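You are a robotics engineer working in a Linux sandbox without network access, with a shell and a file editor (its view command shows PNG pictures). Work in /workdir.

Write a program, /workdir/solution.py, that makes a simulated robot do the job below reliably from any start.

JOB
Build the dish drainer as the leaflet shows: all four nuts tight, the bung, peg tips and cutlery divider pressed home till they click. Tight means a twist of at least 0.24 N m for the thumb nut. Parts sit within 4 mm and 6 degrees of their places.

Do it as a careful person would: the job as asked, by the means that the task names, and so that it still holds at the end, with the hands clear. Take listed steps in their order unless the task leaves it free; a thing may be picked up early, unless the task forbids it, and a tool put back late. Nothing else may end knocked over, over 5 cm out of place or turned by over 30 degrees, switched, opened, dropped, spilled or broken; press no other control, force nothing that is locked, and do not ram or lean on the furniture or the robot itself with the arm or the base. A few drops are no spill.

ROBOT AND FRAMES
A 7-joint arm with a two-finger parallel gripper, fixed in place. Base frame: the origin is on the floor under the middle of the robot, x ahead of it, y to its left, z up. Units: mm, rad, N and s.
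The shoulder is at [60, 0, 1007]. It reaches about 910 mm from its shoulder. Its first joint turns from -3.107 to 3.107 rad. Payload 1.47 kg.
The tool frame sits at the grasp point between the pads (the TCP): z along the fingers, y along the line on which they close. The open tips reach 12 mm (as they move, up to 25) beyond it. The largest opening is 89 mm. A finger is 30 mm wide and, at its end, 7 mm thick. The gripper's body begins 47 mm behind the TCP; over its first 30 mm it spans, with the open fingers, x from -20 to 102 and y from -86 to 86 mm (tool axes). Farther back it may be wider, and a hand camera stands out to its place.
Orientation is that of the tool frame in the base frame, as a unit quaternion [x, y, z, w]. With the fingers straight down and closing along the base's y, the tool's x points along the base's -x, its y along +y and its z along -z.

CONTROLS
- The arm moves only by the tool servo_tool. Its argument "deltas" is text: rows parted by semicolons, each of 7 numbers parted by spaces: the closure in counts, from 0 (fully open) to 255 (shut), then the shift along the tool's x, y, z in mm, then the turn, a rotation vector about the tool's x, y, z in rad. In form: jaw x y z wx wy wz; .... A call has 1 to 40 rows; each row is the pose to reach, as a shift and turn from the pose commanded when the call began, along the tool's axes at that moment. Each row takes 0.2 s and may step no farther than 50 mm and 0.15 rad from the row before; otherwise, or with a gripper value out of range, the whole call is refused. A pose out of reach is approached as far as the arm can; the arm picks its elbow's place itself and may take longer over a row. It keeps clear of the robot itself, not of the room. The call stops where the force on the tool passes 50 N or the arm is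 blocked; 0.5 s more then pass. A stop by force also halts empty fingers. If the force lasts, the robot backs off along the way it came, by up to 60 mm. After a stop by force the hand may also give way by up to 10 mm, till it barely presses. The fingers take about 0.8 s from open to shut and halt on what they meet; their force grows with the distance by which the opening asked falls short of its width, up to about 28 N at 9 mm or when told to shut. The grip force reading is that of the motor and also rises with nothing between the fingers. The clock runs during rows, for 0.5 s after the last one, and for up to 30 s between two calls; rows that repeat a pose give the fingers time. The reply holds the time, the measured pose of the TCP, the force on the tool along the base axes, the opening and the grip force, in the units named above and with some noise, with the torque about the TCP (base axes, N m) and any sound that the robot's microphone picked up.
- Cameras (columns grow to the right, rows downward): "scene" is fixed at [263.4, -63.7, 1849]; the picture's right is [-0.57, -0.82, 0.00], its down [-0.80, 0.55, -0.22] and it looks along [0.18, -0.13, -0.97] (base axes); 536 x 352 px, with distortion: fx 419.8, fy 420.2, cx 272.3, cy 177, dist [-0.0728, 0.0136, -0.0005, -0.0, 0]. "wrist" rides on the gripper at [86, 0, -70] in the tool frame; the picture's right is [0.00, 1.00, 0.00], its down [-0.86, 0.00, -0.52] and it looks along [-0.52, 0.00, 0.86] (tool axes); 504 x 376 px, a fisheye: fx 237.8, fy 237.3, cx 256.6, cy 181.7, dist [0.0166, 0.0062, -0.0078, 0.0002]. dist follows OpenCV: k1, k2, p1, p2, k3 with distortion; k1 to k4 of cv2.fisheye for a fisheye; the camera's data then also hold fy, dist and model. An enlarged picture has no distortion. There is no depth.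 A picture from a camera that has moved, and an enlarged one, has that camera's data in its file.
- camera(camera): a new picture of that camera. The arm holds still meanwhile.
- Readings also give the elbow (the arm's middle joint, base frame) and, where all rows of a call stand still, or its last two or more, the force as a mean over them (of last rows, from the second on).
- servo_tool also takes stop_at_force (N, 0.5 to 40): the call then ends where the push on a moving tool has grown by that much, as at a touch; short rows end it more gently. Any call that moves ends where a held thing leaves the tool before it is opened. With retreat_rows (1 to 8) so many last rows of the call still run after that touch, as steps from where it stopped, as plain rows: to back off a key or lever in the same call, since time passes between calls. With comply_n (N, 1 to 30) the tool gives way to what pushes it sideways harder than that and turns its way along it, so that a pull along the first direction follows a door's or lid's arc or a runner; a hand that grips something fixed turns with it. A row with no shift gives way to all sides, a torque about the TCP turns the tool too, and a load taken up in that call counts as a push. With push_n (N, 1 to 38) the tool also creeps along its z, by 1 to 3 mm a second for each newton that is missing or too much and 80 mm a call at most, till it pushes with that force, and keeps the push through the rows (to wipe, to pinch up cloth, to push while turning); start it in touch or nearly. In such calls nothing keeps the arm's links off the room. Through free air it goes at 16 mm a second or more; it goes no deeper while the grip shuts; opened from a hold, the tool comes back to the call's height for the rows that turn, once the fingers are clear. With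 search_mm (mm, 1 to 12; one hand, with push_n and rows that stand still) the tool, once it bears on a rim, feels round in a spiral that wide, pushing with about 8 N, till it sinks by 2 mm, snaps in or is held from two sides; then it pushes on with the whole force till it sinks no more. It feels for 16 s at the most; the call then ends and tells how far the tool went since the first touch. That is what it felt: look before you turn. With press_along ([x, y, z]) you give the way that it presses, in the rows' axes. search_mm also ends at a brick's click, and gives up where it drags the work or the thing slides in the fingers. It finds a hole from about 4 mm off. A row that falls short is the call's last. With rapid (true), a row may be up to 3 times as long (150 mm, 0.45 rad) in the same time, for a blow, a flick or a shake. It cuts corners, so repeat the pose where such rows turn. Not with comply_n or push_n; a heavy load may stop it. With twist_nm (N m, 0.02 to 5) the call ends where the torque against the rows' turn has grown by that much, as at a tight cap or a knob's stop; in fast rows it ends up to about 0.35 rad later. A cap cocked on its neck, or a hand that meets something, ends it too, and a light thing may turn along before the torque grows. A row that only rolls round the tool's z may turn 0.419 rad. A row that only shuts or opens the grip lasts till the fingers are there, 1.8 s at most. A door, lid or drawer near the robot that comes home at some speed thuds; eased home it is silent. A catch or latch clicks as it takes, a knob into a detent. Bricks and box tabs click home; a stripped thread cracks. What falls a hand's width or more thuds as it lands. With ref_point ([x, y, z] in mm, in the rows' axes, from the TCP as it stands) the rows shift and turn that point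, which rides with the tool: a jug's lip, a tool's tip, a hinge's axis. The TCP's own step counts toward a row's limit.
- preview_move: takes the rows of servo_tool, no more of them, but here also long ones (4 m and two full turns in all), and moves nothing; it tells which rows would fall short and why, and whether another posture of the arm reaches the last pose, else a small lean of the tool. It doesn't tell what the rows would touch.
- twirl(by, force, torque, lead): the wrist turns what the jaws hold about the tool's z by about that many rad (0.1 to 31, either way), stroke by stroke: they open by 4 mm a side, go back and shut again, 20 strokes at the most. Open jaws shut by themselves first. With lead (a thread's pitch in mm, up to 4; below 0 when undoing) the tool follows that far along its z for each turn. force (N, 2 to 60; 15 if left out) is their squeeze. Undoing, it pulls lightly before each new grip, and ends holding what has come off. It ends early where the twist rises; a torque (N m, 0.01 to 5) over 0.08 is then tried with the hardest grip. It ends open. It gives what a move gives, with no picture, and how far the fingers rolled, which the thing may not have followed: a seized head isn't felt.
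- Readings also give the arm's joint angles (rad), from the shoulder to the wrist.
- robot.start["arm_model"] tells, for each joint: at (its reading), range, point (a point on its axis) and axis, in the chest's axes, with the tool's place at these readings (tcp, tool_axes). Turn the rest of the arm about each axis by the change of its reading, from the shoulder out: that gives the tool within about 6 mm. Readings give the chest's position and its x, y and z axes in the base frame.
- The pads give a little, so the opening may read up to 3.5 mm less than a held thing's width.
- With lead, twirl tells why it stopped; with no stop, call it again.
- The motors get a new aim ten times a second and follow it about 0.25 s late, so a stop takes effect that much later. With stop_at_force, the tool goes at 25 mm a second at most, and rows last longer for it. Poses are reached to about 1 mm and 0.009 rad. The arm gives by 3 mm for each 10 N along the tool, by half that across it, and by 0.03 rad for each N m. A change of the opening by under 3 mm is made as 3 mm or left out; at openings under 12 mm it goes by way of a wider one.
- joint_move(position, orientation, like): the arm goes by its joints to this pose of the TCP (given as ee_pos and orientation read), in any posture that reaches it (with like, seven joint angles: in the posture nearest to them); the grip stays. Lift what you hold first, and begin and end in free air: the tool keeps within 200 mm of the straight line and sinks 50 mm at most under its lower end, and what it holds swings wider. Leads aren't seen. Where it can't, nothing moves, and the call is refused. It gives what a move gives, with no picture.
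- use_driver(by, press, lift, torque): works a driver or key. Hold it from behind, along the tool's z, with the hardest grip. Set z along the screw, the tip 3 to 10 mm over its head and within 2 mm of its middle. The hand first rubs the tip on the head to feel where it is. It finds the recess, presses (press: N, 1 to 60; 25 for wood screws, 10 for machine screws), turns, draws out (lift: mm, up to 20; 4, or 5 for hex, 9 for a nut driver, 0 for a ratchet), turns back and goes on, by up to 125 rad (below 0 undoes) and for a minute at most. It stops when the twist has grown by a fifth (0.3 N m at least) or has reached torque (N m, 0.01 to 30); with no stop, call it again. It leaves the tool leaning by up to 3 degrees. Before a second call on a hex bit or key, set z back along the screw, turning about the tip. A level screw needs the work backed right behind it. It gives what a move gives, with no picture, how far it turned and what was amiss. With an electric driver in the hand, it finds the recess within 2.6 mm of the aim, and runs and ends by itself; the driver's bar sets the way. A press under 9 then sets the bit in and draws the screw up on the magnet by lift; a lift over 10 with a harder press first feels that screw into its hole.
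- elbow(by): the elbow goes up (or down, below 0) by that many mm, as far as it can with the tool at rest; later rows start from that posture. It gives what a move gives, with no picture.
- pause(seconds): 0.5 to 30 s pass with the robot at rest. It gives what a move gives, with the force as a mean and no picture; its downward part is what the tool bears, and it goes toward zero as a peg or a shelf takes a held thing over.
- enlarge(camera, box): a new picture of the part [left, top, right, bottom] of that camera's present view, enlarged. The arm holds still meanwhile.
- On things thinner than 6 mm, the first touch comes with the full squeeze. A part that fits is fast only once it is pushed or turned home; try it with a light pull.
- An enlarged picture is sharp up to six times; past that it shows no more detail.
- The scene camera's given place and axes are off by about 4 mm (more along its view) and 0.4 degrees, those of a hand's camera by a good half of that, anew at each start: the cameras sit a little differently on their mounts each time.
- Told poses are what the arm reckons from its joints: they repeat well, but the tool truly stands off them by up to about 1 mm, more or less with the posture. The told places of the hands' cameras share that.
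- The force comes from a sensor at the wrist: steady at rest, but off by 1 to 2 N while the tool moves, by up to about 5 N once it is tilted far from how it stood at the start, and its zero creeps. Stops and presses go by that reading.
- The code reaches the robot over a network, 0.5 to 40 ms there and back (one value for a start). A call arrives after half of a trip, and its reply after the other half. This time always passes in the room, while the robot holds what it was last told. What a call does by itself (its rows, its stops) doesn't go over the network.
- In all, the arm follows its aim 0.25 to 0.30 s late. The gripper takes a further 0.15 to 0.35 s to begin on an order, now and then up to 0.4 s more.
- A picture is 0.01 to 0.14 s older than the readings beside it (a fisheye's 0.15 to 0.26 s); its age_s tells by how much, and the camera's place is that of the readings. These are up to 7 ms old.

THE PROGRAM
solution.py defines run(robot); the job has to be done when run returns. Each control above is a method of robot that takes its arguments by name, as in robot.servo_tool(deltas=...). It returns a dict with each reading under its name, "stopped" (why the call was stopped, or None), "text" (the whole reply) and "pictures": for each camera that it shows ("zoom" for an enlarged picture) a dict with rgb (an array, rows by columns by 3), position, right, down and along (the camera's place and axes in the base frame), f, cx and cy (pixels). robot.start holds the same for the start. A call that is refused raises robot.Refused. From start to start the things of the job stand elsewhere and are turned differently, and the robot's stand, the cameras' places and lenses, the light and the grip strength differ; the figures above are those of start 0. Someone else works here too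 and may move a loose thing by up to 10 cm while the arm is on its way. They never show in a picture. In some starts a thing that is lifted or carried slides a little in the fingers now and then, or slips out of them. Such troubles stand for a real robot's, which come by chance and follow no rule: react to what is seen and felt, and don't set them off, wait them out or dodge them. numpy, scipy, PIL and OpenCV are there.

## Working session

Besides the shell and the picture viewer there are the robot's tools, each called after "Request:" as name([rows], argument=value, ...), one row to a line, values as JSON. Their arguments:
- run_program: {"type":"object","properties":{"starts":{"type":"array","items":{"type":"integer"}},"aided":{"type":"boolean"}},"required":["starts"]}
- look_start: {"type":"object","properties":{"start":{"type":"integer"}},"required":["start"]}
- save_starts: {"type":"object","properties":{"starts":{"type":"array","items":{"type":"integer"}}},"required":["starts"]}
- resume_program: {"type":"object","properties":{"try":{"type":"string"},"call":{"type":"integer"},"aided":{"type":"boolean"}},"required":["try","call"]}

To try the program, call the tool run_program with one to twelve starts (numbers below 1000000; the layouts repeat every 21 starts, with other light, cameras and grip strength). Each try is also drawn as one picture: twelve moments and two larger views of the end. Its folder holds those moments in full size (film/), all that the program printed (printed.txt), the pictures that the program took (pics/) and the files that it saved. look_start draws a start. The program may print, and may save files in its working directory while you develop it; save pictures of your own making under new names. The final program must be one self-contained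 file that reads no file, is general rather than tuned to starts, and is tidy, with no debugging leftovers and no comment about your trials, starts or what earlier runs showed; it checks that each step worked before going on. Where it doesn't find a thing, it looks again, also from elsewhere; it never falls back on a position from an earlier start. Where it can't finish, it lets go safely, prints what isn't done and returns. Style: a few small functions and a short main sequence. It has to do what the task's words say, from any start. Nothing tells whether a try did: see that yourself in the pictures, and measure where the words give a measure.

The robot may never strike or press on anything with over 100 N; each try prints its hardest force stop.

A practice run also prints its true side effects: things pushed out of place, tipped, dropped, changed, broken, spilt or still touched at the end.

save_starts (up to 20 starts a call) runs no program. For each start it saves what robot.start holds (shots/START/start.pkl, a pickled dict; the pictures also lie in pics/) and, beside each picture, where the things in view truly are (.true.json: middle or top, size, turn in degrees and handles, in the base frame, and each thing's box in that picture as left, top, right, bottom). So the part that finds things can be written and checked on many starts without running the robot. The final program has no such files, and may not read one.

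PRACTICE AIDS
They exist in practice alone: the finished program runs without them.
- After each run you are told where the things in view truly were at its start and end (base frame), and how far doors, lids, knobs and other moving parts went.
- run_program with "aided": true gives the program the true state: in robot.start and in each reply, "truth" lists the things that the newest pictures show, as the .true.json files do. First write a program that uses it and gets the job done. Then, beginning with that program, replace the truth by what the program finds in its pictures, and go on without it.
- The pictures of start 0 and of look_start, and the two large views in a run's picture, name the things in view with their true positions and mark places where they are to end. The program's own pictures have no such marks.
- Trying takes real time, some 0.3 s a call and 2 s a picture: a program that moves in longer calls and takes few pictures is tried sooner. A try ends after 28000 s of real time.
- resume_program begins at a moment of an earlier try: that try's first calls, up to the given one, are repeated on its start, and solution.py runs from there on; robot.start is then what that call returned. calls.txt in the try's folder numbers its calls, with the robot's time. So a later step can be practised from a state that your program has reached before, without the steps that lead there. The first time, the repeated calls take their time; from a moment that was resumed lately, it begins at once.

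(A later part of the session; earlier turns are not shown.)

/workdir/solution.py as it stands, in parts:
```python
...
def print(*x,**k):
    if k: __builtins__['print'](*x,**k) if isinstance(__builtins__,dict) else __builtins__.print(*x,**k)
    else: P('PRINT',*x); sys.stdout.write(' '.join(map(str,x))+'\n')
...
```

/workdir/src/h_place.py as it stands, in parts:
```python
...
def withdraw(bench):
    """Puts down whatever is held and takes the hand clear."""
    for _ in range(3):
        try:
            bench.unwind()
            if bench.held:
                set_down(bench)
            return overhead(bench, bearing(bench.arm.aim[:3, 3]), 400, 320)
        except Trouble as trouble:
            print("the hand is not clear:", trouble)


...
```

```bash
cd /workdir; sed -i 's/return overhead(bench, bearing(bench.arm.aim\[:3, 3\]), 400, 320)/return overhead(bench, bearing(bench.arm.aim[:3, 3]), 460, 340)/' src/h_place.py; cat src/*.py > solution.py; python -m py_compile solution.py && rm -rf __pycache__; python -m pyflakes solution.py 2>&1 | head; awk 'length>120' solution.py | wc -l; python - <<'E'
import re,ast
s=open('/workdir/solution.py').read(); t=ast.parse(s)
names=[n.name for n in ast.walk(t) if isinstance(n,(ast.FunctionDef,ast.ClassDef))]+[x.id for n in t.body if isinstance(n,ast.Assign) for tt in n.targets for x in ast.walk(tt) if isinstance(x,ast.Name)]
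print('unused:',[n for n in set(names) if len(re.findall(r'\b%s\b'%n,s))<2])
print('io:',re.findall(r'open\(|pickle|imwrite|truth|start \d+|\bP\(',s))
print([l for l in s.split('\n') if 'print(' in l])
print(max((n.end_lineno-n.lineno,n.name) for n in ast.walk(t) if isinstance(n,ast.FunctionDef)))
E
sed -n 60,251p src/a_geom.py
```

```text
python3.13: No module named pyflakes
0
unused: []
io: []
['    def footprint(self):', '            print("looking again:", trouble)', '            print("trying again:", trouble)', '            print("the hand is not clear:", trouble)', '        print(f"stopped: {trouble}; not done:", ", ".join(step.kind.name for step in PLAN[done:]))']
(40, 'calibrate')

def apply(pose, points):
    return np.asarray(points, float) @ pose[:3, :3].T + pose[:3, 3]


def heading(pose):
    return np.arctan2(pose[1, 0], pose[0, 0])


def lean(pose):
    return np.arccos(np.clip(pose[2, 2], -1, 1))


def apart(a, b):
    """Level distance between two poses."""
    return np.linalg.norm(a[:2, 3] - b[:2, 3])


def differ(a, b, distance, angle):
    twist = np.abs(to_twist(inv(a) @ b))
    return twist[:3].max() > distance or twist[3:].max() > angle


def upright(pose, height):
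    """The pose stood up straight about its point at this height."""
    return shift(*apply(pose, (0, 0, height))) @ turn(z=heading(pose)) @ shift(z=-height)


def along(corners, step):
    """Evenly spaced points on a polyline, with their directions."""
    corners = np.asarray(corners, float)
    run = np.r_[0, np.cumsum(np.linalg.norm(np.diff(corners, axis=0), axis=1))]
    count = max(2, int(run[-1] / step))
    at = (np.arange(count) + 0.5) * run[-1] / count
    piece = np.clip(np.searchsorted(run, at) - 1, 0, len(corners) - 2)
    way = unit(corners[piece + 1] - corners[piece])
    return corners[piece] + way * (at - run[piece])[:, None], way


def circle(radius, z, step, centre=(0, 0)):
    angle = np.linspace(0, 2 * np.pi, max(12, int(2 * np.pi * radius / step)), endpoint=False)
    c, s = np.cos(angle), np.sin(angle)
    return np.c_[centre[0] + radius * c, centre[1] + radius * s, 0 * c + z], np.c_[-s, c, 0 * c]


def joined(curves):
    return tuple(np.concatenate(part) for part in zip(*curves))


# ---------------------------------------------------------------- solids and their outlines

class Solid:
    """A body that lies within the box from low to high."""

    def hides(self, eye, points):
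        """Which points it hides from the eye."""
        ray = unit(eye - points) + 1e-9
        a, b = (self.low - points) / ray, (self.high - points) / ray
        enter = np.maximum(np.minimum(a, b).max(1), 0.6)
        leave = np.minimum(np.maximum(a, b).min(1), np.linalg.norm(eye - points, axis=1))
        hidden = enter < leave
        if hidden.any():
            stages = enter[hidden, None] + (leave - enter)[hidden, None] * np.linspace(0, 1, 48) ** 1.5
            hidden[hidden] = self.inside(points[hidden, None] + ray[hidden, None] * stages[..., None]).any(1)
        return hidden


class Turned(Solid):
    """A solid of revolution about z, from an anticlockwise outline of (radius, z) corners."""

    def __init__(self, *profile):
        self.profile = np.array(profile, float)
        side = unit(np.roll(self.profile, -1, axis=0) - self.profile)
        self.normals = np.c_[side[:, 1], -side[:, 0]]
        radius, top = self.profile.max(0)
        self.low, self.high = np.array([-radius, -radius, self.profile[:, 1].min()]), np.array([radius, radius, top])
        cells = np.round((self.profile - [0, self.low[2] - 1]) * 10).astype(np.int32)
        section = cv2.fillPoly(np.zeros(cells.max(0)[::-1] + 10, np.uint8), [cells], 1)
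        self.section = cv2.erode(section, np.ones((5, 5), np.uint8)) > 0

    def inside(self, p):
        rows, cols = self.section.shape
        row = np.clip((p[..., 2] - self.low[2] + 1) * 10 + 0.5, 0, rows - 1).astype(int)
        col = np.clip(np.hypot(p[..., 0], p[..., 1]) * 10 + 0.5, 0, cols - 1).astype(int)
        return self.section[row, col]

    def cloud(self):
        rings = np.r_[self.profile, along(self.profile, 10)[0]]
        return np.vstack([circle(r, z, 6)[0] for r, z in rings])

    def outline(self, eye, step):
        curves, out, azimuth = [], np.hypot(eye[0], eye[1]), np.arctan2(eye[1], eye[0])
        for i, (r, z) in enumerate(self.profile):
            before, after = self.normals[i - 1], self.normals[i]
            if r > 0:
                points, ways = circle(r, z, step)
                toward = points[:, :2] @ eye[:2] / r - r
                faces = [n[0] * toward + n[1] * (eye[2] - z) > 0 for n in (before, after)]
                sharp = before[0] * after[1] - before[1] * after[0] > 0.4
                keep = faces[0] | faces[1] if sharp else faces[0] ^ faces[1]
                curves.append((points[keep], ways[keep]))
            ends = np.array([(r, z), self.profile[(i + 1) % len(self.profile)]])
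            graze = after[0] * r + after[1] * (z - eye[2])
            if after[0] > 0.1 and abs(graze) < after[0] * out:
                for angle in azimuth + np.array([-1, 1]) * np.arccos(graze / (after[0] * out)):
                    line = np.c_[np.outer(ends[:, 0], [np.cos(angle), np.sin(angle)]), ends[:, 1]]
                    curves.append(along(line, step))
        return joined(curves)


class Block(Solid):
    """A box between two corners, with upright bores of (x, radius) on its middle line."""

    def __init__(self, a, b, bores=()):
        self.low, self.high, self.bores = np.minimum(a, b).astype(float), np.maximum(a, b).astype(float), bores

    @classmethod
    def round(cls, points):
        return cls(points.min(0), points.max(0))

    def inside(self, p):
        return ((p > self.low + 0.2) & (p < self.high - 0.2)).all(-1)

    def distance(self, p):
        """How far points lie outside the box; below 0 inside."""
        beyond = np.maximum(self.low - p, p - self.high)
        return np.linalg.norm(np.maximum(beyond, 0), axis=1) + np.minimum(beyond.max(1), 0)

    def cloud(self):
        lines = [np.linspace(a, b, 2 + int((b - a) / 10)) for a, b in zip(self.low[:2], self.high[:2])]
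        return np.stack(np.meshgrid(*lines, [self.low[2], self.high[2]]), -1).reshape(-1, 3)

    def outline(self, eye, step):
        corners = np.array(list(itertools.product(*zip(self.low, self.high))))
        edges = [along([a, b], step) for a, b in itertools.combinations(corners, 2) if np.count_nonzero(a != b) == 1]
        face = self.high[2] if eye[2] > self.low[2] else self.low[2]
        return joined(edges + [circle(r, face, step / 3, (x, 0)) for x, r in self.bores])


class Wire(Solid):
    """A round wire along a polyline."""

    def __init__(self, path, radius):
        self.path, self.radius = np.array(path, float), radius
        self.low, self.high = self.path.min(0) - radius, self.path.max(0) + radius
        self.core = cKDTree(along(path, radius / 4)[0])

    def inside(self, p):
        return np.isfinite(self.core.query(p, distance_upper_bound=self.radius - 0.2)[0])

    def cloud(self):
        points = along(self.path, 8)[0]
        return np.vstack([points + self.radius * way for way in np.r_[np.eye(3), -np.eye(3)[:2]]])

    def outline(self, eye, step):
        points, ways = along(self.path, step)
        across = np.cross(ways, unit(points - eye))
        clear = np.linalg.norm(across, axis=1) > 0.1
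        points, ways, across = points[clear], ways[clear], unit(across[clear]) * self.radius
        return joined([(points + across, ways), (points - across, ways)])


class Rim(Wire):
    """The rounded upper edge of a tray, anticlockwise; its far sides stand out against the blue table."""

    def hides(self, eye, points):
        return np.zeros(len(points), bool)

    def outline(self, eye, step):
        points, ways = along(self.path, 0.7 * step)
        far = (np.cross(ways, UP) * (points - eye)).sum(1) > 0
        return (points + self.radius * unit(np.cross(points - eye, ways)))[far], ways[far]


class Shape:
    """Solids at their poses, with the spacing of their outlines' points."""

    def __init__(self, solids, step):
        self.solids = [entry if isinstance(entry, tuple) else (entry, SAME) for entry in solids]
        self.step = step
        self.cloud = np.vstack([apply(at, solid.cloud()) for solid, at in self.solids])

    def placed(self, pose):
        return [(solid, pose @ at) for solid, at in self.solids]

    def outline(self, eye):
        """The points of its edges as seen from eye, hidden ones too; their directions; which are on a rim."""
        curves = [(solid, at) + solid.outline(apply(inv(at), eye), self.step) for solid, at in self.solids]
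        return joined([(apply(at, points), ways @ at[:3, :3].T, np.full(len(points), isinstance(solid, Rim)))
                       for solid, at, points, ways in curves])
```

```bash
cd /workdir; mkdir -p backup/src_056; cp src/*.py backup/src_056/; cat src/*.py | cmp - solution.py && echo clean
```

```text
clean
```

Request:
run_program(starts=[140,141,142,143,144,145,146,147,148,149,150,151])

```text
start 140: the program ran to its end; ended at 1186 s after 777 calls; force stops 0; side effects: none; picture: runs/056_start140/film.png
truly, at the start (base frame, mm): dish drainer base middle [457.0, 316.0, 761.0], turned -45.0 degrees; bamboo rail middle [262.0, 384.0, 749.0], turned -134.0 degrees; bamboo rail middle [60.0, 590.0, 749.0], turned 124.0 degrees; plate hoop middle [645.0, 91.0, 795.0], turned -53.0 degrees; plate hoop middle [667.0, 62.0, 795.0], turned -53.0 degrees; plate hoop middle [689.0, 34.0, 795.0], turned -53.0 degrees; plate hoop middle [708.0, 9.0, 795.0], turned -53.0 degrees; plate hoop middle [732.0, -23.0, 795.0], turned -53.0 degrees; glass peg middle [730.0, 144.0, 801.0], turned -53.0 degrees; glass peg middle [767.0, 96.0, 801.0], turned -53.0 degrees; glass peg middle [803.0, 49.0, 801.0], turned -53.0 degrees; cutlery cup middle [376.0, 622.0, 790.0], turned 32.0 degrees; drain bung middle [636.0, 198.0, 753.0], turned -74.0 degrees; thumb nut middle [315.0, 215.0, 748.0], turned -37.0 degrees; thumb nut middle [513.0, 76.0, 748.0], turned 132.0 degrees; thumb nut middle [430.0, 35.0, 748.0], turned 29.0 degrees
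truly, at the end (base frame, mm): dish drainer base middle [457.0, 316.0, 761.0], turned -45.0 degrees; bamboo rail middle [465.0, 324.0, 762.0], turned 135.0 degrees; bamboo rail middle [402.0, 261.0, 762.0], turned -45.0 degrees; plate hoop middle [434.0, 293.0, 804.0], turned -44.0 degrees; plate hoop middle [408.0, 318.0, 804.0], turned -44.0 degrees; plate hoop middle [485.0, 242.0, 804.0], turned -45.0 degrees; plate hoop middle [460.0, 267.0, 804.0], turned -45.0 degrees; plate hoop middle [383.0, 344.0, 804.0], turned -44.0 degrees; glass peg middle [426.0, 452.0, 810.0], turned 16.0 degrees; glass peg middle [477.0, 401.0, 810.0], turned 0.0 degrees; glass peg middle [528.0, 350.0, 810.0], turned -15.0 degrees; cutlery cup middle [585.0, 293.0, 803.0], turned -43.0 degrees; drain bung middle [446.0, 279.0, 767.0], turned -59.0 degrees; thumb nut middle [380.0, 409.0, 779.0], turned 14.0 degrees; thumb nut middle [487.0, 176.0, 779.0], turned 110.0 degrees; thumb nut middle [317.0, 345.0, 779.0], turned 69.0 degrees
trying again: the rail is not as it was
trying again: the nut slipped out of the fingers

start 141: the program ran to its end; ended at 1657 s after 1042 calls; force stops 0; side effects: none; picture: runs/056_start141/film.png
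truly, at the start (base frame, mm): dish drainer base middle [540.0, -102.0, 761.0], turned -83.0 degrees; bamboo rail middle [421.0, 99.0, 749.0], turned 0.0 degrees; bamboo rail middle [519.0, 157.0, 749.0], turned -6.0 degrees; plate hoop middle [502.0, -340.0, 795.0], turned -94.0 degrees; plate hoop middle [500.0, -376.0, 795.0], turned -94.0 degrees; plate hoop middle [498.0, -412.0, 795.0], turned -94.0 degrees; plate hoop middle [496.0, -444.0, 795.0], turned -94.0 degrees; plate hoop middle [493.0, -484.0, 795.0], turned -94.0 degrees; glass peg middle [601.0, -357.0, 801.0], turned -94.0 degrees; glass peg middle [598.0, -416.0, 801.0], turned -94.0 degrees; glass peg middle [594.0, -476.0, 801.0], turned -94.0 degrees; cutlery cup middle [597.0, 325.0, 790.0], turned -132.0 degrees; drain bung middle [309.0, -414.0, 753.0], turned 22.0 degrees; thumb nut middle [361.0, 265.0, 748.0], turned -12.0 degrees; thumb nut middle [373.0, -93.0, 748.0], turned 160.0 degrees; thumb nut middle [345.0, -227.0, 748.0], turned 176.0 degrees
truly, at the end (base frame, mm): dish drainer base middle [538.0, -103.0, 761.0], turned -83.0 degrees; bamboo rail middle [549.0, -101.0, 762.0], turned -83.0 degrees; bamboo rail middle [460.0, -113.0, 762.0], turned -83.0 degrees; plate hoop middle [505.0, -107.0, 804.0], turned -83.0 degrees; plate hoop middle [501.0, -69.0, 804.0], turned -83.0 degrees; plate hoop middle [514.0, -179.0, 804.0], turned -83.0 degrees; plate hoop middle [509.0, -143.0, 804.0], turned -83.0 degrees; plate hoop middle [496.0, -35.0, 804.0], turned -83.0 degrees; glass peg middle [607.0, -48.0, 810.0], turned -98.0 degrees; glass peg middle [597.0, 23.0, 810.0], turned -21.0 degrees; glass peg middle [615.0, -120.0, 810.0], turned -83.0 degrees; cutlery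 cup middle [625.0, -199.0, 803.0], turned 157.0 degrees; drain bung middle [507.0, -125.0, 767.0], turned 60.0 degrees; thumb nut middle [475.0, -232.0, 779.0], turned -13.0 degrees; thumb nut middle [446.0, 7.0, 779.0], turned 175.0 degrees; thumb nut middle [564.0, -221.0, 779.0], turned -167.0 degrees
trying again: the rail is not as it was
trying again: the nut slipped out of the fingers
trying again: the nut is not as it was
trying again: the nut does not go in as it is held
trying again: the nut is not as it was
trying again: the nut does not go in as it is held
trying again: the nut slipped out of the fingers
trying again: the nut is not as it was
trying again: the hoop did not go in
trying again: the cup has moved in the fingers

start 142: the program ran to its end; ended at 1238 s after 797 calls; force stops 0; side effects: none; picture: runs/056_start142/film.png
truly, at the start (base frame, mm): dish drainer base middle [478.0, 366.0, 761.0], turned -45.0 degrees; bamboo rail middle [274.0, 502.0, 749.0], turned 50.0 degrees; bamboo rail middle [137.0, 707.0, 749.0], turned 144.0 degrees; plate hoop middle [597.0, 141.0, 795.0], turned -45.0 degrees; plate hoop middle [623.0, 115.0, 795.0], turned -45.0 degrees; plate hoop middle [648.0, 90.0, 795.0], turned -45.0 degrees; plate hoop middle [670.0, 67.0, 795.0], turned -45.0 degrees; plate hoop middle [699.0, 39.0, 795.0], turned -45.0 degrees; glass peg middle [675.0, 204.0, 801.0], turned -45.0 degrees; glass peg middle [717.0, 162.0, 801.0], turned -45.0 degrees; glass peg middle [759.0, 119.0, 801.0], turned -45.0 degrees; cutlery cup middle [380.0, 739.0, 790.0], turned 114.0 degrees; drain bung middle [575.0, 6.0, 753.0], turned -129.0 degrees; thumb nut middle [355.0, 216.0, 748.0], turned -168.0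 degrees; thumb nut middle [233.0, 374.0, 748.0], turned -41.0 degrees; thumb nut middle [470.0, 142.0, 748.0], turned -169.0 degrees
truly, at the end (base frame, mm): dish drainer base middle [477.0, 365.0, 761.0], turned -45.0 degrees; bamboo rail middle [486.0, 374.0, 762.0], turned -45.0 degrees; bamboo rail middle [422.0, 311.0, 762.0], turned 135.0 degrees; plate hoop middle [454.0, 343.0, 804.0], turned -45.0 degrees; plate hoop middle [428.0, 368.0, 804.0], turned -45.0 degrees; plate hoop middle [503.0, 293.0, 804.0], turned -45.0 degrees; plate hoop middle [480.0, 317.0, 804.0], turned -45.0 degrees; plate hoop middle [404.0, 393.0, 804.0], turned -45.0 degrees; glass peg middle [498.0, 450.0, 810.0], turned 30.0 degrees; glass peg middle [447.0, 502.0, 810.0], turned 29.0 degrees; glass peg middle [549.0, 399.0, 810.0], turned -15.0 degrees; cutlery cup middle [605.0, 342.0, 803.0], turned 127.0 degrees; drain bung middle [467.0, 329.0, 767.0], turned 51.0 degrees; thumb nut middle [570.0, 288.0, 779.0], turned -174.0 degrees; thumb nut middle [401.0, 459.0, 779.0], turned -65.0 degrees; thumb nut middle [337.0, 395.0, 779.0], turned -146.0 degrees

start 143: the program ran to its end; ended at 1168 s after 754 calls; force stops 0; side effects: none; picture: runs/056_start143/film.png
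truly, at the start (base frame, mm): dish drainer base middle [454.0, -186.0, 761.0], turned -89.0 degrees; bamboo rail middle [422.0, 5.0, 749.0], turned 0.0 degrees; bamboo rail middle [381.0, 95.0, 749.0], turned 3.0 degrees; plate hoop middle [384.0, -495.0, 795.0], turned -88.0 degrees; plate hoop middle [385.0, -531.0, 795.0], turned -88.0 degrees; plate hoop middle [387.0, -567.0, 795.0], turned -88.0 degrees; plate hoop middle [388.0, -598.0, 795.0], turned -88.0 degrees; plate hoop middle [390.0, -639.0, 795.0], turned -88.0 degrees; glass peg middle [484.0, -500.0, 801.0], turned -88.0 degrees; glass peg middle [487.0, -560.0, 801.0], turned -88.0 degrees; glass peg middle [489.0, -620.0, 801.0], turned -88.0 degrees; cutlery cup middle [537.0, 180.0, 790.0], turned -70.0 degrees; drain bung middle [237.0, -687.0, 753.0], turned -8.0 degrees; thumb nut middle [250.0, -97.0, 748.0], turned -95.0 degrees; thumb nut middle [247.0, -256.0, 748.0], turned 44.0 degrees; thumb nut middle [262.0, -149.0, 748.0], turned 78.0 degrees
truly, at the end (base frame, mm): dish drainer base middle [453.0, -185.0, 761.0], turned -89.0 degrees; bamboo rail middle [465.0, -185.0, 762.0], turned -88.0 degrees; bamboo rail middle [375.0, -187.0, 762.0], turned -89.0 degrees; plate hoop middle [419.0, -152.0, 804.0], turned -88.0 degrees; plate hoop middle [418.0, -114.0, 804.0], turned -88.0 degrees; plate hoop middle [421.0, -222.0, 804.0], turned -88.0 degrees; plate hoop middle [420.0, -184.0, 804.0], turned -89.0 degrees; plate hoop middle [422.0, -258.0, 804.0], turned 92.0 degrees; glass peg middle [525.0, -66.0, 810.0], turned -44.0 degrees; glass peg middle [526.0, -138.0, 810.0], turned -73.0 degrees; glass peg middle [528.0, -209.0, 810.0], turned -89.0 degrees; cutlery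 cup middle [530.0, -289.0, 803.0], turned -143.0 degrees; drain bung middle [420.0, -204.0, 767.0], turned 38.0 degrees; thumb nut middle [372.0, -67.0, 779.0], turned -88.0 degrees; thumb nut middle [378.0, -307.0, 779.0], turned 54.0 degrees; thumb nut middle [462.0, -65.0, 779.0], turned 103.0 degrees

start 144: the program ran to its end; ended at 1089 s after 733 calls; force stops 0; side effects: none; picture: runs/056_start144/film.png
truly, at the start (base frame, mm): dish drainer base middle [546.0, 94.0, 761.0], turned 91.0 degrees; bamboo rail middle [496.0, 296.0, 749.0], turned 6.0 degrees; bamboo rail middle [698.0, 394.0, 749.0], turned -6.0 degrees; plate hoop middle [608.0, -175.0, 795.0], turned -106.0 degrees; plate hoop middle [598.0, -210.0, 795.0], turned -106.0 degrees; plate hoop middle [588.0, -245.0, 795.0], turned -106.0 degrees; plate hoop middle [580.0, -275.0, 795.0], turned -106.0 degrees; plate hoop middle [569.0, -314.0, 795.0], turned -106.0 degrees; glass peg middle [701.0, -211.0, 801.0], turned -106.0 degrees; glass peg middle [685.0, -269.0, 801.0], turned -106.0 degrees; glass peg middle [669.0, -327.0, 801.0], turned -106.0 degrees; cutlery cup middle [347.0, 547.0, 790.0], turned -93.0 degrees; drain bung middle [321.0, -297.0, 753.0], turned -147.0 degrees; thumb nut middle [385.0, 179.0, 748.0], turned -125.0 degrees; thumb nut middle [507.0, 395.0, 748.0], turned 133.0 degrees; thumb nut middle [345.0, 28.0, 748.0], turned -95.0 degrees
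truly, at the end (base frame, mm): dish drainer base middle [545.0, 93.0, 761.0], turned 91.0 degrees; bamboo rail middle [532.0, 92.0, 762.0], turned 91.0 degrees; bamboo rail middle [623.0, 94.0, 762.0], turned 91.0 degrees; plate hoop middle [578.0, 93.0, 804.0], turned -89.0 degrees; plate hoop middle [579.0, 55.0, 804.0], turned -89.0 degrees; plate hoop middle [576.0, 165.0, 804.0], turned -89.0 degrees; plate hoop middle [577.0, 129.0, 804.0], turned -89.0 degrees; plate hoop middle [580.0, 21.0, 804.0], turned -88.0 degrees; glass peg middle [469.0, 117.0, 810.0], turned -44.0 degrees; glass peg middle [472.0, -27.0, 810.0], turned -29.0 degrees; glass peg middle [470.0, 45.0, 810.0], turned -29.0 degrees; cutlery cup middle [468.0, 196.0, 803.0], turned -106.0 degrees; drain bung middle [577.0, 111.0, 767.0], turned -61.0 degrees; thumb nut middle [625.0, -26.0, 779.0], turned -143.0 degrees; thumb nut middle [530.0, 212.0, 779.0], turned 112.0 degrees; thumb nut middle [535.0, -28.0, 779.0], turned -99.0 degrees
trying again: the bung is not as it was

start 145: the program ran to its end; ended at 1103 s after 721 calls; force stops 0; side effects: none; picture: runs/056_start145/film.png
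truly, at the start (base frame, mm): dish drainer base middle [487.0, -31.0, 761.0], turned -90.0 degrees; bamboo rail middle [557.0, 182.0, 749.0], turned -4.0 degrees; bamboo rail middle [532.0, 277.0, 749.0], turned -11.0 degrees; plate hoop middle [609.0, -333.0, 795.0], turned -114.0 degrees; plate hoop middle [594.0, -366.0, 795.0], turned -114.0 degrees; plate hoop middle [579.0, -399.0, 795.0], turned -114.0 degrees; plate hoop middle [566.0, -427.0, 795.0], turned -114.0 degrees; plate hoop middle [549.0, -464.0, 795.0], turned -114.0 degrees; glass peg middle [696.0, -383.0, 801.0], turned -114.0 degrees; glass peg middle [671.0, -438.0, 801.0], turned -114.0 degrees; glass peg middle [646.0, -493.0, 801.0], turned -114.0 degrees; cutlery cup middle [488.0, 383.0, 790.0], turned 124.0 degrees; drain bung middle [666.0, -195.0, 753.0], turned -156.0 degrees; thumb nut middle [677.0, 82.0, 748.0], turned -5.0 degrees; thumb nut middle [307.0, -109.0, 748.0], turned -10.0 degrees; thumb nut middle [424.0, -275.0, 748.0], turned 109.0 degrees
truly, at the end (base frame, mm): dish drainer base middle [486.0, -32.0, 761.0], turned -90.0 degrees; bamboo rail middle [499.0, -32.0, 762.0], turned -90.0 degrees; bamboo rail middle [408.0, -32.0, 762.0], turned -90.0 degrees; plate hoop middle [453.0, -32.0, 804.0], turned -90.0 degrees; plate hoop middle [453.0, 2.0, 804.0], turned -90.0 degrees; plate hoop middle [453.0, -104.0, 804.0], turned -90.0 degrees; plate hoop middle [453.0, -66.0, 804.0], turned -90.0 degrees; plate hoop middle [453.0, 40.0, 804.0], turned -90.0 degrees; glass peg middle [561.0, 86.0, 810.0], turned -60.0 degrees; glass peg middle [561.0, 14.0, 810.0], turned -49.0 degrees; glass peg middle [561.0, -58.0, 810.0], turned -75.0 degrees; cutlery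 cup middle [560.0, -138.0, 803.0], turned 35.0 degrees; drain bung middle [453.0, -50.0, 767.0], turned -126.0 degrees; thumb nut middle [498.0, 88.0, 779.0], turned -148.0 degrees; thumb nut middle [408.0, 88.0, 779.0], turned 28.0 degrees; thumb nut middle [498.0, -152.0, 779.0], turned 118.0 degrees
trying again: the rail slipped out of the fingers
trying again: the arm did not get to its goal

start 146: the program ran to its end; ended at 1091 s after 703 calls; force stops 0; side effects: none; picture: runs/056_start146/film.png
truly, at the start (base frame, mm): dish drainer base middle [473.0, -45.0, 761.0], turned -90.0 degrees; bamboo rail middle [488.0, 161.0, 749.0], turned 1.0 degrees; bamboo rail middle [505.0, 266.0, 749.0], turned -1.0 degrees; plate hoop middle [456.0, -329.0, 795.0], turned -91.0 degrees; plate hoop middle [455.0, -365.0, 795.0], turned -91.0 degrees; plate hoop middle [455.0, -401.0, 795.0], turned -91.0 degrees; plate hoop middle [454.0, -432.0, 795.0], turned -91.0 degrees; plate hoop middle [453.0, -472.0, 795.0], turned -91.0 degrees; glass peg middle [556.0, -340.0, 801.0], turned -91.0 degrees; glass peg middle [555.0, -400.0, 801.0], turned -91.0 degrees; glass peg middle [553.0, -460.0, 801.0], turned -91.0 degrees; cutlery cup middle [471.0, 346.0, 790.0], turned 164.0 degrees; drain bung middle [309.0, -94.0, 753.0], turned 101.0 degrees; thumb nut middle [306.0, -18.0, 748.0], turned -97.0 degrees; thumb nut middle [320.0, -244.0, 748.0], turned 147.0 degrees; thumb nut middle [434.0, -246.0, 748.0], turned 33.0 degrees
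truly, at the end (base frame, mm): dish drainer base middle [472.0, -46.0, 761.0], turned -90.0 degrees; bamboo rail middle [484.0, -46.0, 762.0], turned -90.0 degrees; bamboo rail middle [394.0, -46.0, 762.0], turned 90.0 degrees; plate hoop middle [440.0, -46.0, 804.0], turned -90.0 degrees; plate hoop middle [440.0, -10.0, 804.0], turned -90.0 degrees; plate hoop middle [439.0, -117.0, 804.0], turned -90.0 degrees; plate hoop middle [440.0, -82.0, 804.0], turned -90.0 degrees; plate hoop middle [440.0, 24.0, 804.0], turned -90.0 degrees; glass peg middle [547.0, -1.0, 810.0], turned -61.0 degrees; glass peg middle [547.0, 72.0, 810.0], turned -15.0 degrees; glass peg middle [547.0, -72.0, 810.0], turned -91.0 degrees; cutlery cup middle [546.0, -151.0, 803.0], turned 74.0 degrees; drain bung middle [439.0, -63.0, 767.0], turned 101.0 degrees; thumb nut middle [485.0, 74.0, 779.0], turned -88.0 degrees; thumb nut middle [395.0, 75.0, 779.0], turned -130.0 degrees; thumb nut middle [393.0, -165.0, 779.0], turned -95.0 degrees

start 147: the program ran to its end; ended at 1185 s after 760 calls; force stops 0; side effects: none; picture: runs/056_start147/film.png
truly, at the start (base frame, mm): dish drainer base middle [542.0, -187.0, 761.0], turned -86.0 degrees; bamboo rail middle [521.0, 47.0, 749.0], turned 11.0 degrees; bamboo rail middle [595.0, 145.0, 749.0], turned 177.0 degrees; plate hoop middle [490.0, -449.0, 795.0], turned -91.0 degrees; plate hoop middle [490.0, -485.0, 795.0], turned -91.0 degrees; plate hoop middle [489.0, -521.0, 795.0], turned -91.0 degrees; plate hoop middle [489.0, -553.0, 795.0], turned -91.0 degrees; plate hoop middle [488.0, -593.0, 795.0], turned -91.0 degrees; glass peg middle [590.0, -461.0, 801.0], turned -91.0 degrees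; glass peg middle [589.0, -521.0, 801.0], turned -91.0 degrees; glass peg middle [588.0, -581.0, 801.0], turned -91.0 degrees; cutlery cup middle [586.0, 233.0, 790.0], turned -13.0 degrees; drain bung middle [273.0, -30.0, 753.0], turned 136.0 degrees; thumb nut middle [339.0, -70.0, 748.0], turned -116.0 degrees; thumb nut middle [329.0, -369.0, 748.0], turned -27.0 degrees; thumb nut middle [328.0, -174.0, 748.0], turned -103.0 degrees
truly, at the end (base frame, mm): dish drainer base middle [541.0, -187.0, 761.0], turned -86.0 degrees; bamboo rail middle [554.0, -187.0, 762.0], turned -86.0 degrees; bamboo rail middle [463.0, -192.0, 762.0], turned -86.0 degrees; plate hoop middle [506.0, -153.0, 804.0], turned -86.0 degrees; plate hoop middle [504.0, -117.0, 804.0], turned -86.0 degrees; plate hoop middle [508.0, -187.0, 804.0], turned -86.0 degrees; plate hoop middle [511.0, -225.0, 804.0], turned 94.0 degrees; plate hoop middle [513.0, -259.0, 804.0], turned 94.0 degrees; glass peg middle [608.0, -64.0, 810.0], turned -41.0 degrees; glass peg middle [613.0, -136.0, 810.0], turned -101.0 degrees; glass peg middle [617.0, -208.0, 810.0], turned -101.0 degrees; cutlery cup middle [623.0, -287.0, 803.0], turned -86.0 degrees; drain bung middle [510.0, -207.0, 767.0], turned 125.0 degrees; thumb nut middle [455.0, -73.0, 779.0], turned -119.0 degrees; thumb nut middle [472.0, -312.0, 779.0], turned -14.0 degrees; thumb nut middle [545.0, -67.0, 779.0], turned -90.0 degrees
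trying again: the hoop has moved in the fingers
trying again: the hoop has moved in the fingers
trying again: the hoop has moved in the fingers
trying again: the hoop has moved in the fingers

start 148: the program ran to its end; ended at 1100 s after 728 calls; force stops 0; side effects: none; picture: runs/056_start148/film.png
truly, at the start (base frame, mm): dish drainer base middle [427.0, 306.0, 761.0], turned -52.0 degrees; bamboo rail middle [324.0, 508.0, 749.0], turned 40.0 degrees; bamboo rail middle [270.0, 563.0, 749.0], turned 36.0 degrees; plate hoop middle [600.0, 113.0, 795.0], turned -50.0 degrees; plate hoop middle [623.0, 85.0, 795.0], turned -50.0 degrees; plate hoop middle [647.0, 58.0, 795.0], turned -50.0 degrees; plate hoop middle [667.0, 34.0, 795.0], turned -50.0 degrees; plate hoop middle [693.0, 3.0, 795.0], turned -50.0 degrees; glass peg middle [683.0, 170.0, 801.0], turned -50.0 degrees; glass peg middle [721.0, 124.0, 801.0], turned -50.0 degrees; glass peg middle [760.0, 79.0, 801.0], turned -50.0 degrees; cutlery cup middle [256.0, 673.0, 790.0], turned 19.0 degrees; drain bung middle [432.0, 63.0, 753.0], turned 75.0 degrees; thumb nut middle [168.0, 429.0, 748.0], turned -139.0 degrees; thumb nut middle [78.0, 457.0, 748.0], turned 83.0 degrees; thumb nut middle [516.0, -21.0, 748.0], turned 11.0 degrees
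truly, at the end (base frame, mm): dish drainer base middle [426.0, 305.0, 761.0], turned -52.0 degrees; bamboo rail middle [436.0, 312.0, 762.0], turned 128.0 degrees; bamboo rail middle [365.0, 257.0, 762.0], turned 128.0 degrees; plate hoop middle [400.0, 284.0, 804.0], turned -52.0 degrees; plate hoop middle [378.0, 313.0, 804.0], turned -52.0 degrees; plate hoop middle [444.0, 228.0, 804.0], turned -52.0 degrees; plate hoop middle [421.0, 257.0, 804.0], turned -52.0 degrees; plate hoop middle [355.0, 341.0, 804.0], turned -52.0 degrees; glass peg middle [413.0, 444.0, 810.0], turned 23.0 degrees; glass peg middle [457.0, 388.0, 810.0], turned 53.0 degrees; glass peg middle [501.0, 331.0, 810.0], turned -21.0 degrees; cutlery cup middle [550.0, 268.0, 803.0], turned -64.0 degrees; drain bung middle [411.0, 271.0, 767.0], turned 127.0 degrees; thumb nut middle [362.0, 407.0, 779.0], turned -168.0 degrees; thumb nut middle [291.0, 352.0, 779.0], turned 39.0 degrees; thumb nut middle [510.0, 218.0, 779.0], turned 43.0 degrees
trying again: the tip is not as it was

start 149: the program ran to its end; ended at 1357 s after 814 calls; force stops 0; side effects: none; picture: runs/056_start149/film.png
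truly, at the start (base frame, mm): dish drainer base middle [530.0, -153.0, 761.0], turned -86.0 degrees; bamboo rail middle [523.0, 65.0, 749.0], turned 179.0 degrees; bamboo rail middle [529.0, 131.0, 749.0], turned 3.0 degrees; plate hoop middle [482.0, -430.0, 795.0], turned -84.0 degrees; plate hoop middle [486.0, -466.0, 795.0], turned -84.0 degrees; plate hoop middle [490.0, -502.0, 795.0], turned -84.0 degrees; plate hoop middle [493.0, -533.0, 795.0], turned -84.0 degrees; plate hoop middle [497.0, -574.0, 795.0], turned -84.0 degrees; glass peg middle [583.0, -430.0, 801.0], turned -84.0 degrees; glass peg middle [589.0, -489.0, 801.0], turned -84.0 degrees; glass peg middle [595.0, -549.0, 801.0], turned -84.0 degrees; cutlery cup middle [505.0, 305.0, 790.0], turned -157.0 degrees; drain bung middle [373.0, -148.0, 753.0], turned -84.0 degrees; thumb nut middle [314.0, 155.0, 748.0], turned -136.0 degrees; thumb nut middle [365.0, -434.0, 748.0], turned -35.0 degrees; thumb nut middle [359.0, -265.0, 748.0], turned 164.0 degrees
truly, at the end (base frame, mm): dish drainer base middle [529.0, -153.0, 761.0], turned -86.0 degrees; bamboo rail middle [541.0, -153.0, 762.0], turned 94.0 degrees; bamboo rail middle [451.0, -159.0, 762.0], turned -86.0 degrees; plate hoop middle [494.0, -121.0, 804.0], turned -86.0 degrees; plate hoop middle [492.0, -85.0, 804.0], turned -86.0 degrees; plate hoop middle [497.0, -156.0, 804.0], turned -86.0 degrees; plate hoop middle [498.0, -192.0, 804.0], turned -86.0 degrees; plate hoop middle [501.0, -228.0, 804.0], turned 94.0 degrees; glass peg middle [595.0, -30.0, 810.0], turned -26.0 degrees; glass peg middle [600.0, -103.0, 810.0], turned -86.0 degrees; glass peg middle [605.0, -174.0, 810.0], turned -101.0 degrees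; cutlery cup middle [610.0, -253.0, 803.0], turned 128.0 degrees; drain bung middle [497.0, -174.0, 767.0], turned -94.0 degrees; thumb nut middle [443.0, -39.0, 779.0], turned 177.0 degrees; thumb nut middle [549.0, -272.0, 779.0], turned 39.0 degrees; thumb nut middle [533.0, -33.0, 779.0], turned -155.0 degrees
trying again: the hoop did not go in
trying again: the hoop did not go in
trying again: the hoop did not go in
trying again: the hoop did not go in
trying again: the hoop did not go in
trying again: the hoop has moved in the fingers
trying again: the hoop has moved in the fingers
trying again: the hoop did not go in
trying again: the hoop did not go in
trying again: the divider slipped out of the fingers

start 150: the program ran to its end; ended at 1153 s after 727 calls; force stops 0; side effects: none; picture: runs/056_start150/film.png
truly, at the start (base frame, mm): dish drainer base middle [506.0, 443.0, 761.0], turned -48.0 degrees; bamboo rail middle [330.0, 549.0, 749.0], turned 45.0 degrees; bamboo rail middle [273.0, 573.0, 749.0], turned 43.0 degrees; plate hoop middle [658.0, 182.0, 795.0], turned -37.0 degrees; plate hoop middle [687.0, 161.0, 795.0], turned -37.0 degrees; plate hoop middle [715.0, 139.0, 795.0], turned -37.0 degrees; plate hoop middle [740.0, 120.0, 795.0], turned -37.0 degrees; plate hoop middle [773.0, 95.0, 795.0], turned -37.0 degrees; glass peg middle [726.0, 256.0, 801.0], turned -37.0 degrees; glass peg middle [774.0, 220.0, 801.0], turned -37.0 degrees; glass peg middle [822.0, 183.0, 801.0], turned -37.0 degrees; cutlery cup middle [75.0, 697.0, 790.0], turned 0.0 degrees; drain bung middle [633.0, 38.0, 753.0], turned -166.0 degrees; thumb nut middle [424.0, 267.0, 748.0], turned -132.0 degrees; thumb nut middle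 [278.0, 382.0, 748.0], turned 55.0 degrees; thumb nut middle [344.0, 385.0, 748.0], turned 173.0 degrees
truly, at the end (base frame, mm): dish drainer base middle [506.0, 441.0, 761.0], turned -48.0 degrees; bamboo rail middle [448.0, 389.0, 762.0], turned 132.0 degrees; bamboo rail middle [515.0, 449.0, 762.0], turned 132.0 degrees; plate hoop middle [457.0, 446.0, 804.0], turned -48.0 degrees; plate hoop middle [433.0, 472.0, 804.0], turned -48.0 degrees; plate hoop middle [481.0, 419.0, 804.0], turned -48.0 degrees; plate hoop middle [505.0, 392.0, 804.0], turned -48.0 degrees; plate hoop middle [530.0, 366.0, 804.0], turned 132.0 degrees; glass peg middle [482.0, 579.0, 810.0], turned 12.0 degrees; glass peg middle [530.0, 525.0, 810.0], turned 28.0 degrees; glass peg middle [578.0, 472.0, 810.0], turned 12.0 degrees; cutlery cup middle [632.0, 413.0, 803.0], turned -92.0 degrees; drain bung middle [493.0, 406.0, 767.0], turned -4.0 degrees; thumb nut middle [595.0, 360.0, 779.0], turned -127.0 degrees; thumb nut middle [367.0, 478.0, 779.0], turned 45.0 degrees; thumb nut middle [434.0, 538.0, 779.0], turned 179.0 degrees
trying again: the nut is not as it was
trying again: the hoop did not go in

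start 151: the program ran to its end; ended at 1206 s after 777 calls; force stops 0; side effects: none; picture: runs/056_start151/film.png
truly, at the start (base frame, mm): dish drainer base middle [417.0, 325.0, 761.0], turned -45.0 degrees; bamboo rail middle [307.0, 674.0, 749.0], turned 39.0 degrees; bamboo rail middle [233.0, 434.0, 749.0], turned 42.0 degrees; plate hoop middle [605.0, 106.0, 795.0], turned -47.0 degrees; plate hoop middle [629.0, 80.0, 795.0], turned -47.0 degrees; plate hoop middle [654.0, 53.0, 795.0], turned -47.0 degrees; plate hoop middle [675.0, 30.0, 795.0], turned -47.0 degrees; plate hoop middle [703.0, 0.0, 795.0], turned -47.0 degrees; glass peg middle [685.0, 167.0, 801.0], turned -47.0 degrees; glass peg middle [725.0, 123.0, 801.0], turned -47.0 degrees; glass peg middle [766.0, 79.0, 801.0], turned -47.0 degrees; cutlery cup middle [57.0, 452.0, 790.0], turned -100.0 degrees; drain bung middle [487.0, 9.0, 753.0], turned 157.0 degrees; thumb nut middle [392.0, 99.0, 748.0], turned -83.0 degrees; thumb nut middle [194.0, 472.0, 748.0], turned -46.0 degrees; thumb nut middle [477.0, 99.0, 748.0], turned -50.0 degrees
truly, at the end (base frame, mm): dish drainer base middle [417.0, 325.0, 761.0], turned -45.0 degrees; bamboo rail middle [361.0, 270.0, 762.0], turned -45.0 degrees; bamboo rail middle [426.0, 333.0, 762.0], turned 135.0 degrees; plate hoop middle [394.0, 302.0, 804.0], turned -45.0 degrees; plate hoop middle [368.0, 328.0, 804.0], turned -45.0 degrees; plate hoop middle [444.0, 250.0, 804.0], turned -46.0 degrees; plate hoop middle [419.0, 276.0, 804.0], turned -45.0 degrees; plate hoop middle [343.0, 353.0, 804.0], turned -45.0 degrees; glass peg middle [438.0, 411.0, 810.0], turned 30.0 degrees; glass peg middle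 [387.0, 461.0, 810.0], turned 30.0 degrees; glass peg middle [488.0, 359.0, 810.0], turned -16.0 degrees; cutlery cup middle [544.0, 302.0, 803.0], turned 154.0 degrees; drain bung middle [406.0, 289.0, 767.0], turned -143.0 degrees; thumb nut middle [510.0, 248.0, 779.0], turned -74.0 degrees; thumb nut middle [341.0, 419.0, 779.0], turned -68.0 degrees; thumb nut middle [446.0, 185.0, 779.0], turned -56.0 degrees
trying again: the rail slipped out of the fingers
trying again: the rail slipped out of the fingers
trying again: the rail has moved in the fingers
trying again: the hoop has moved in the fingers
trying again: the hoop did not go in
trying again: the hoop has moved in the fingers
trying again: the hoop has moved in the fingers
```

```bash
cd /workdir; python - <<'E'
import cv2,glob,numpy as np
ims=[]
for d in sorted(glob.glob('runs/056_start*')):
    f=max(glob.glob(d+'/pics/*_wrist.png'),key=lambda p:int(p.split('/')[-1].split('_')[0]))
    im=cv2.imread(f)[0:250,90:420]; im=cv2.resize(im,None,fx=1.4,fy=1.4,interpolation=cv2.INTER_CUBIC)
    cv2.putText(im,d[-3:],(3,18),0,0.6,(0,255,255),2); ims.append(im)
cv2.imwrite('/tmp/t.png',np.vstack([np.hstack(ims[i:i+4]) for i in range(0,12,4)]))
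E
```

```text
(no output)
```

View /tmp/t.png

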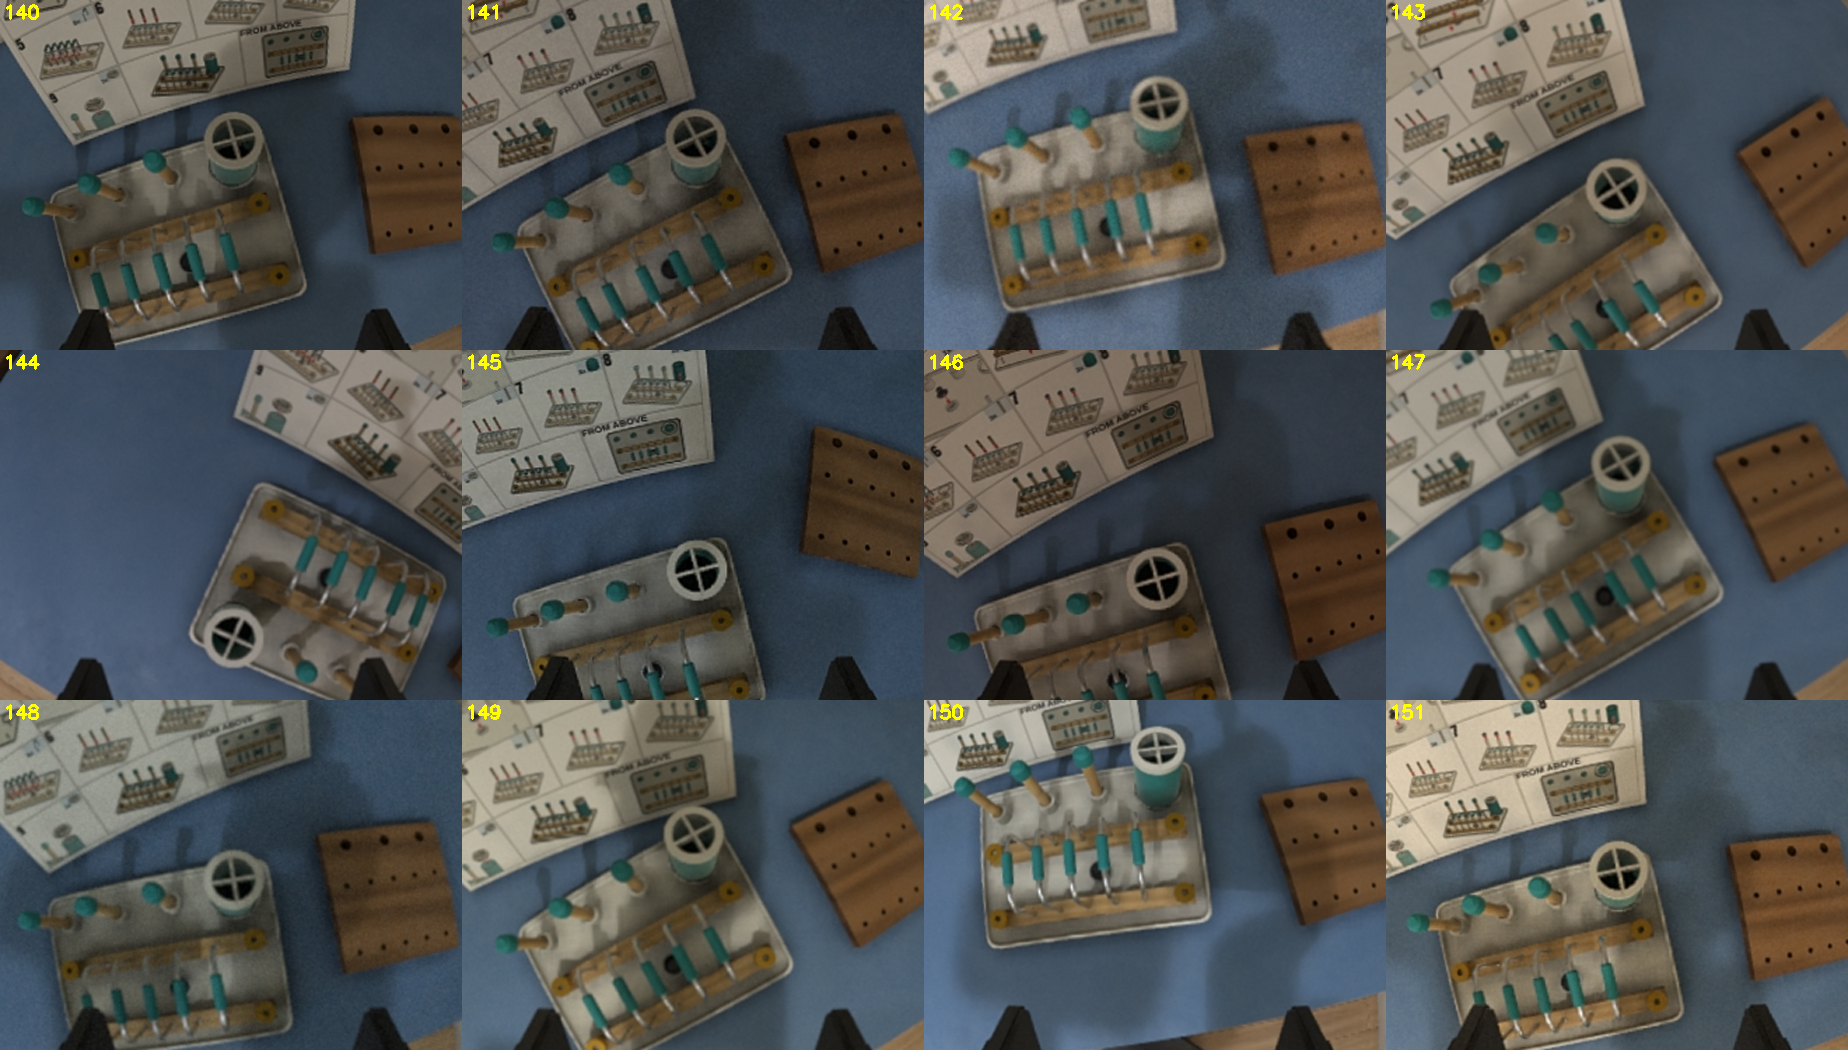

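```bash
cd /workdir; python - <<'E'
import cv2,glob,numpy as np
num=lambda p:int(p.split('/')[-1].split('_')[0])
ims=[]
for s in (144,151,141):
    fs=sorted(glob.glob('runs/056_start%d/pics/*_wrist.png'%s),key=num)
    for f in (fs[-1],fs[-2] if s!=151 else fs[-6]):
        im=cv2.imread(f); cv2.putText(im,'%d %d'%(s,num(f)),(3,18),0,0.6,(0,255,255),2); ims.append(im)
cv2.imwrite('/tmp/t.png',np.vstack([np.hstack(ims[i:i+3]) for i in (0,3)]))
E
grep -n 'joint_move\|elbow' runs/056_start145/calls.txt | head; ls runs/056_start149/pics | grep -c png
```

```text
3:3 10.6 s elbow
4:4 12.3 s joint_move
103:103 159.9 s joint_move
194:194 300.8 s elbow
166
```

View /tmp/t.png

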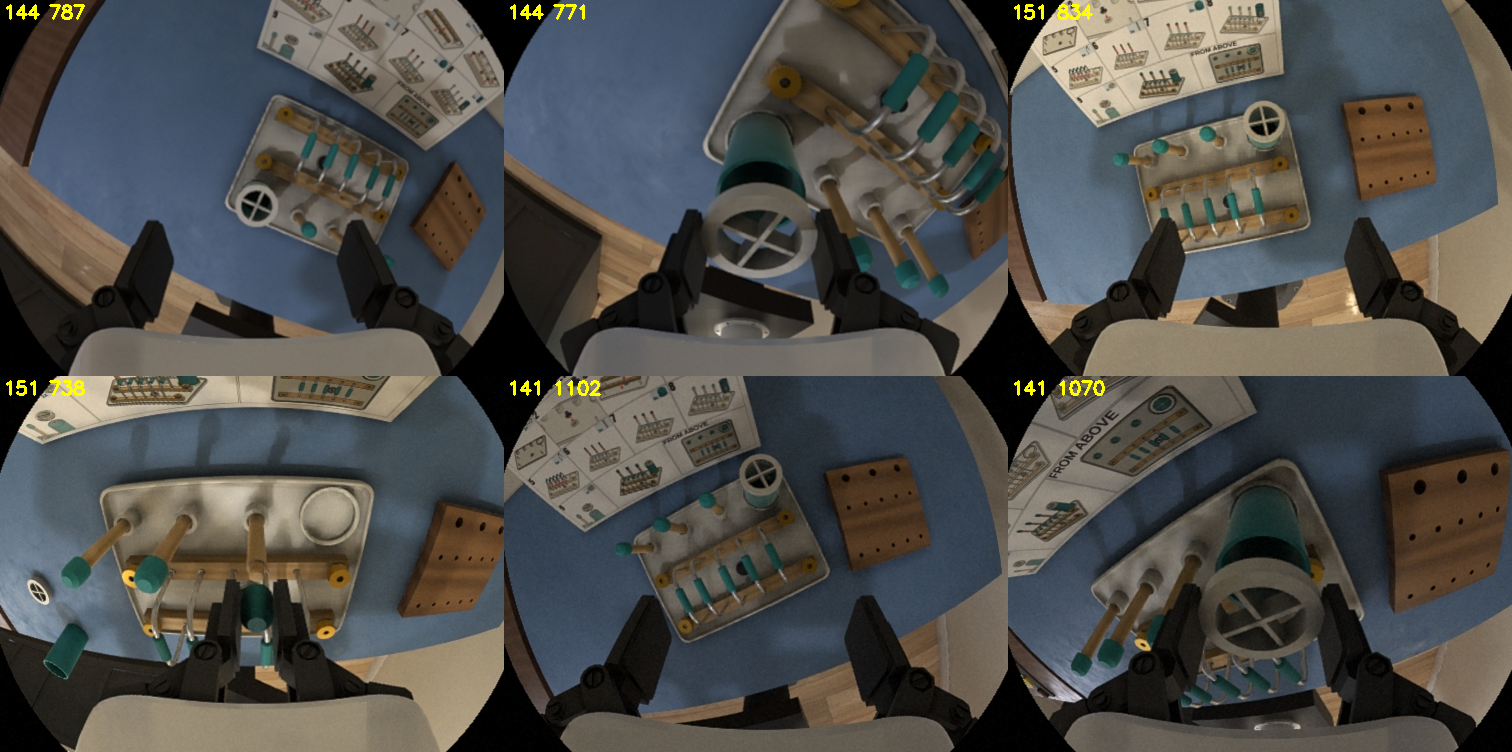

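```bash
cd /workdir; python - <<'E'
import cv2,glob,numpy as np
num=lambda p:int(p.split('/')[-1].split('_')[0])
def sheet(s,lo,hi,out,size,cols):
    fs=[f for f in sorted(glob.glob('runs/056_start%d/pics/*_zoom.png'%s),key=num) if lo<=num(f)<=hi]
    ims=[]
    for f in fs:
        im=cv2.resize(cv2.imread(f),(size,size),interpolation=cv2.INTER_AREA); im=(255*(im/255.)**.7).astype(np.uint8); cv2.putText(im,str(num(f)),(3,14),0,0.5,(0,255,255),1); ims.append(im)
    while len(ims)%cols: ims.append(0*ims[0])
    cv2.imwrite(out,np.vstack([np.hstack(ims[i:i+cols]) for i in range(0,len(ims),cols)])); print(len(fs))
sheet(141,120,700,'/tmp/t.png',130,12)
sheet(149,360,640,'/tmp/u.png',190,9)
E
```

```text
37
40
```

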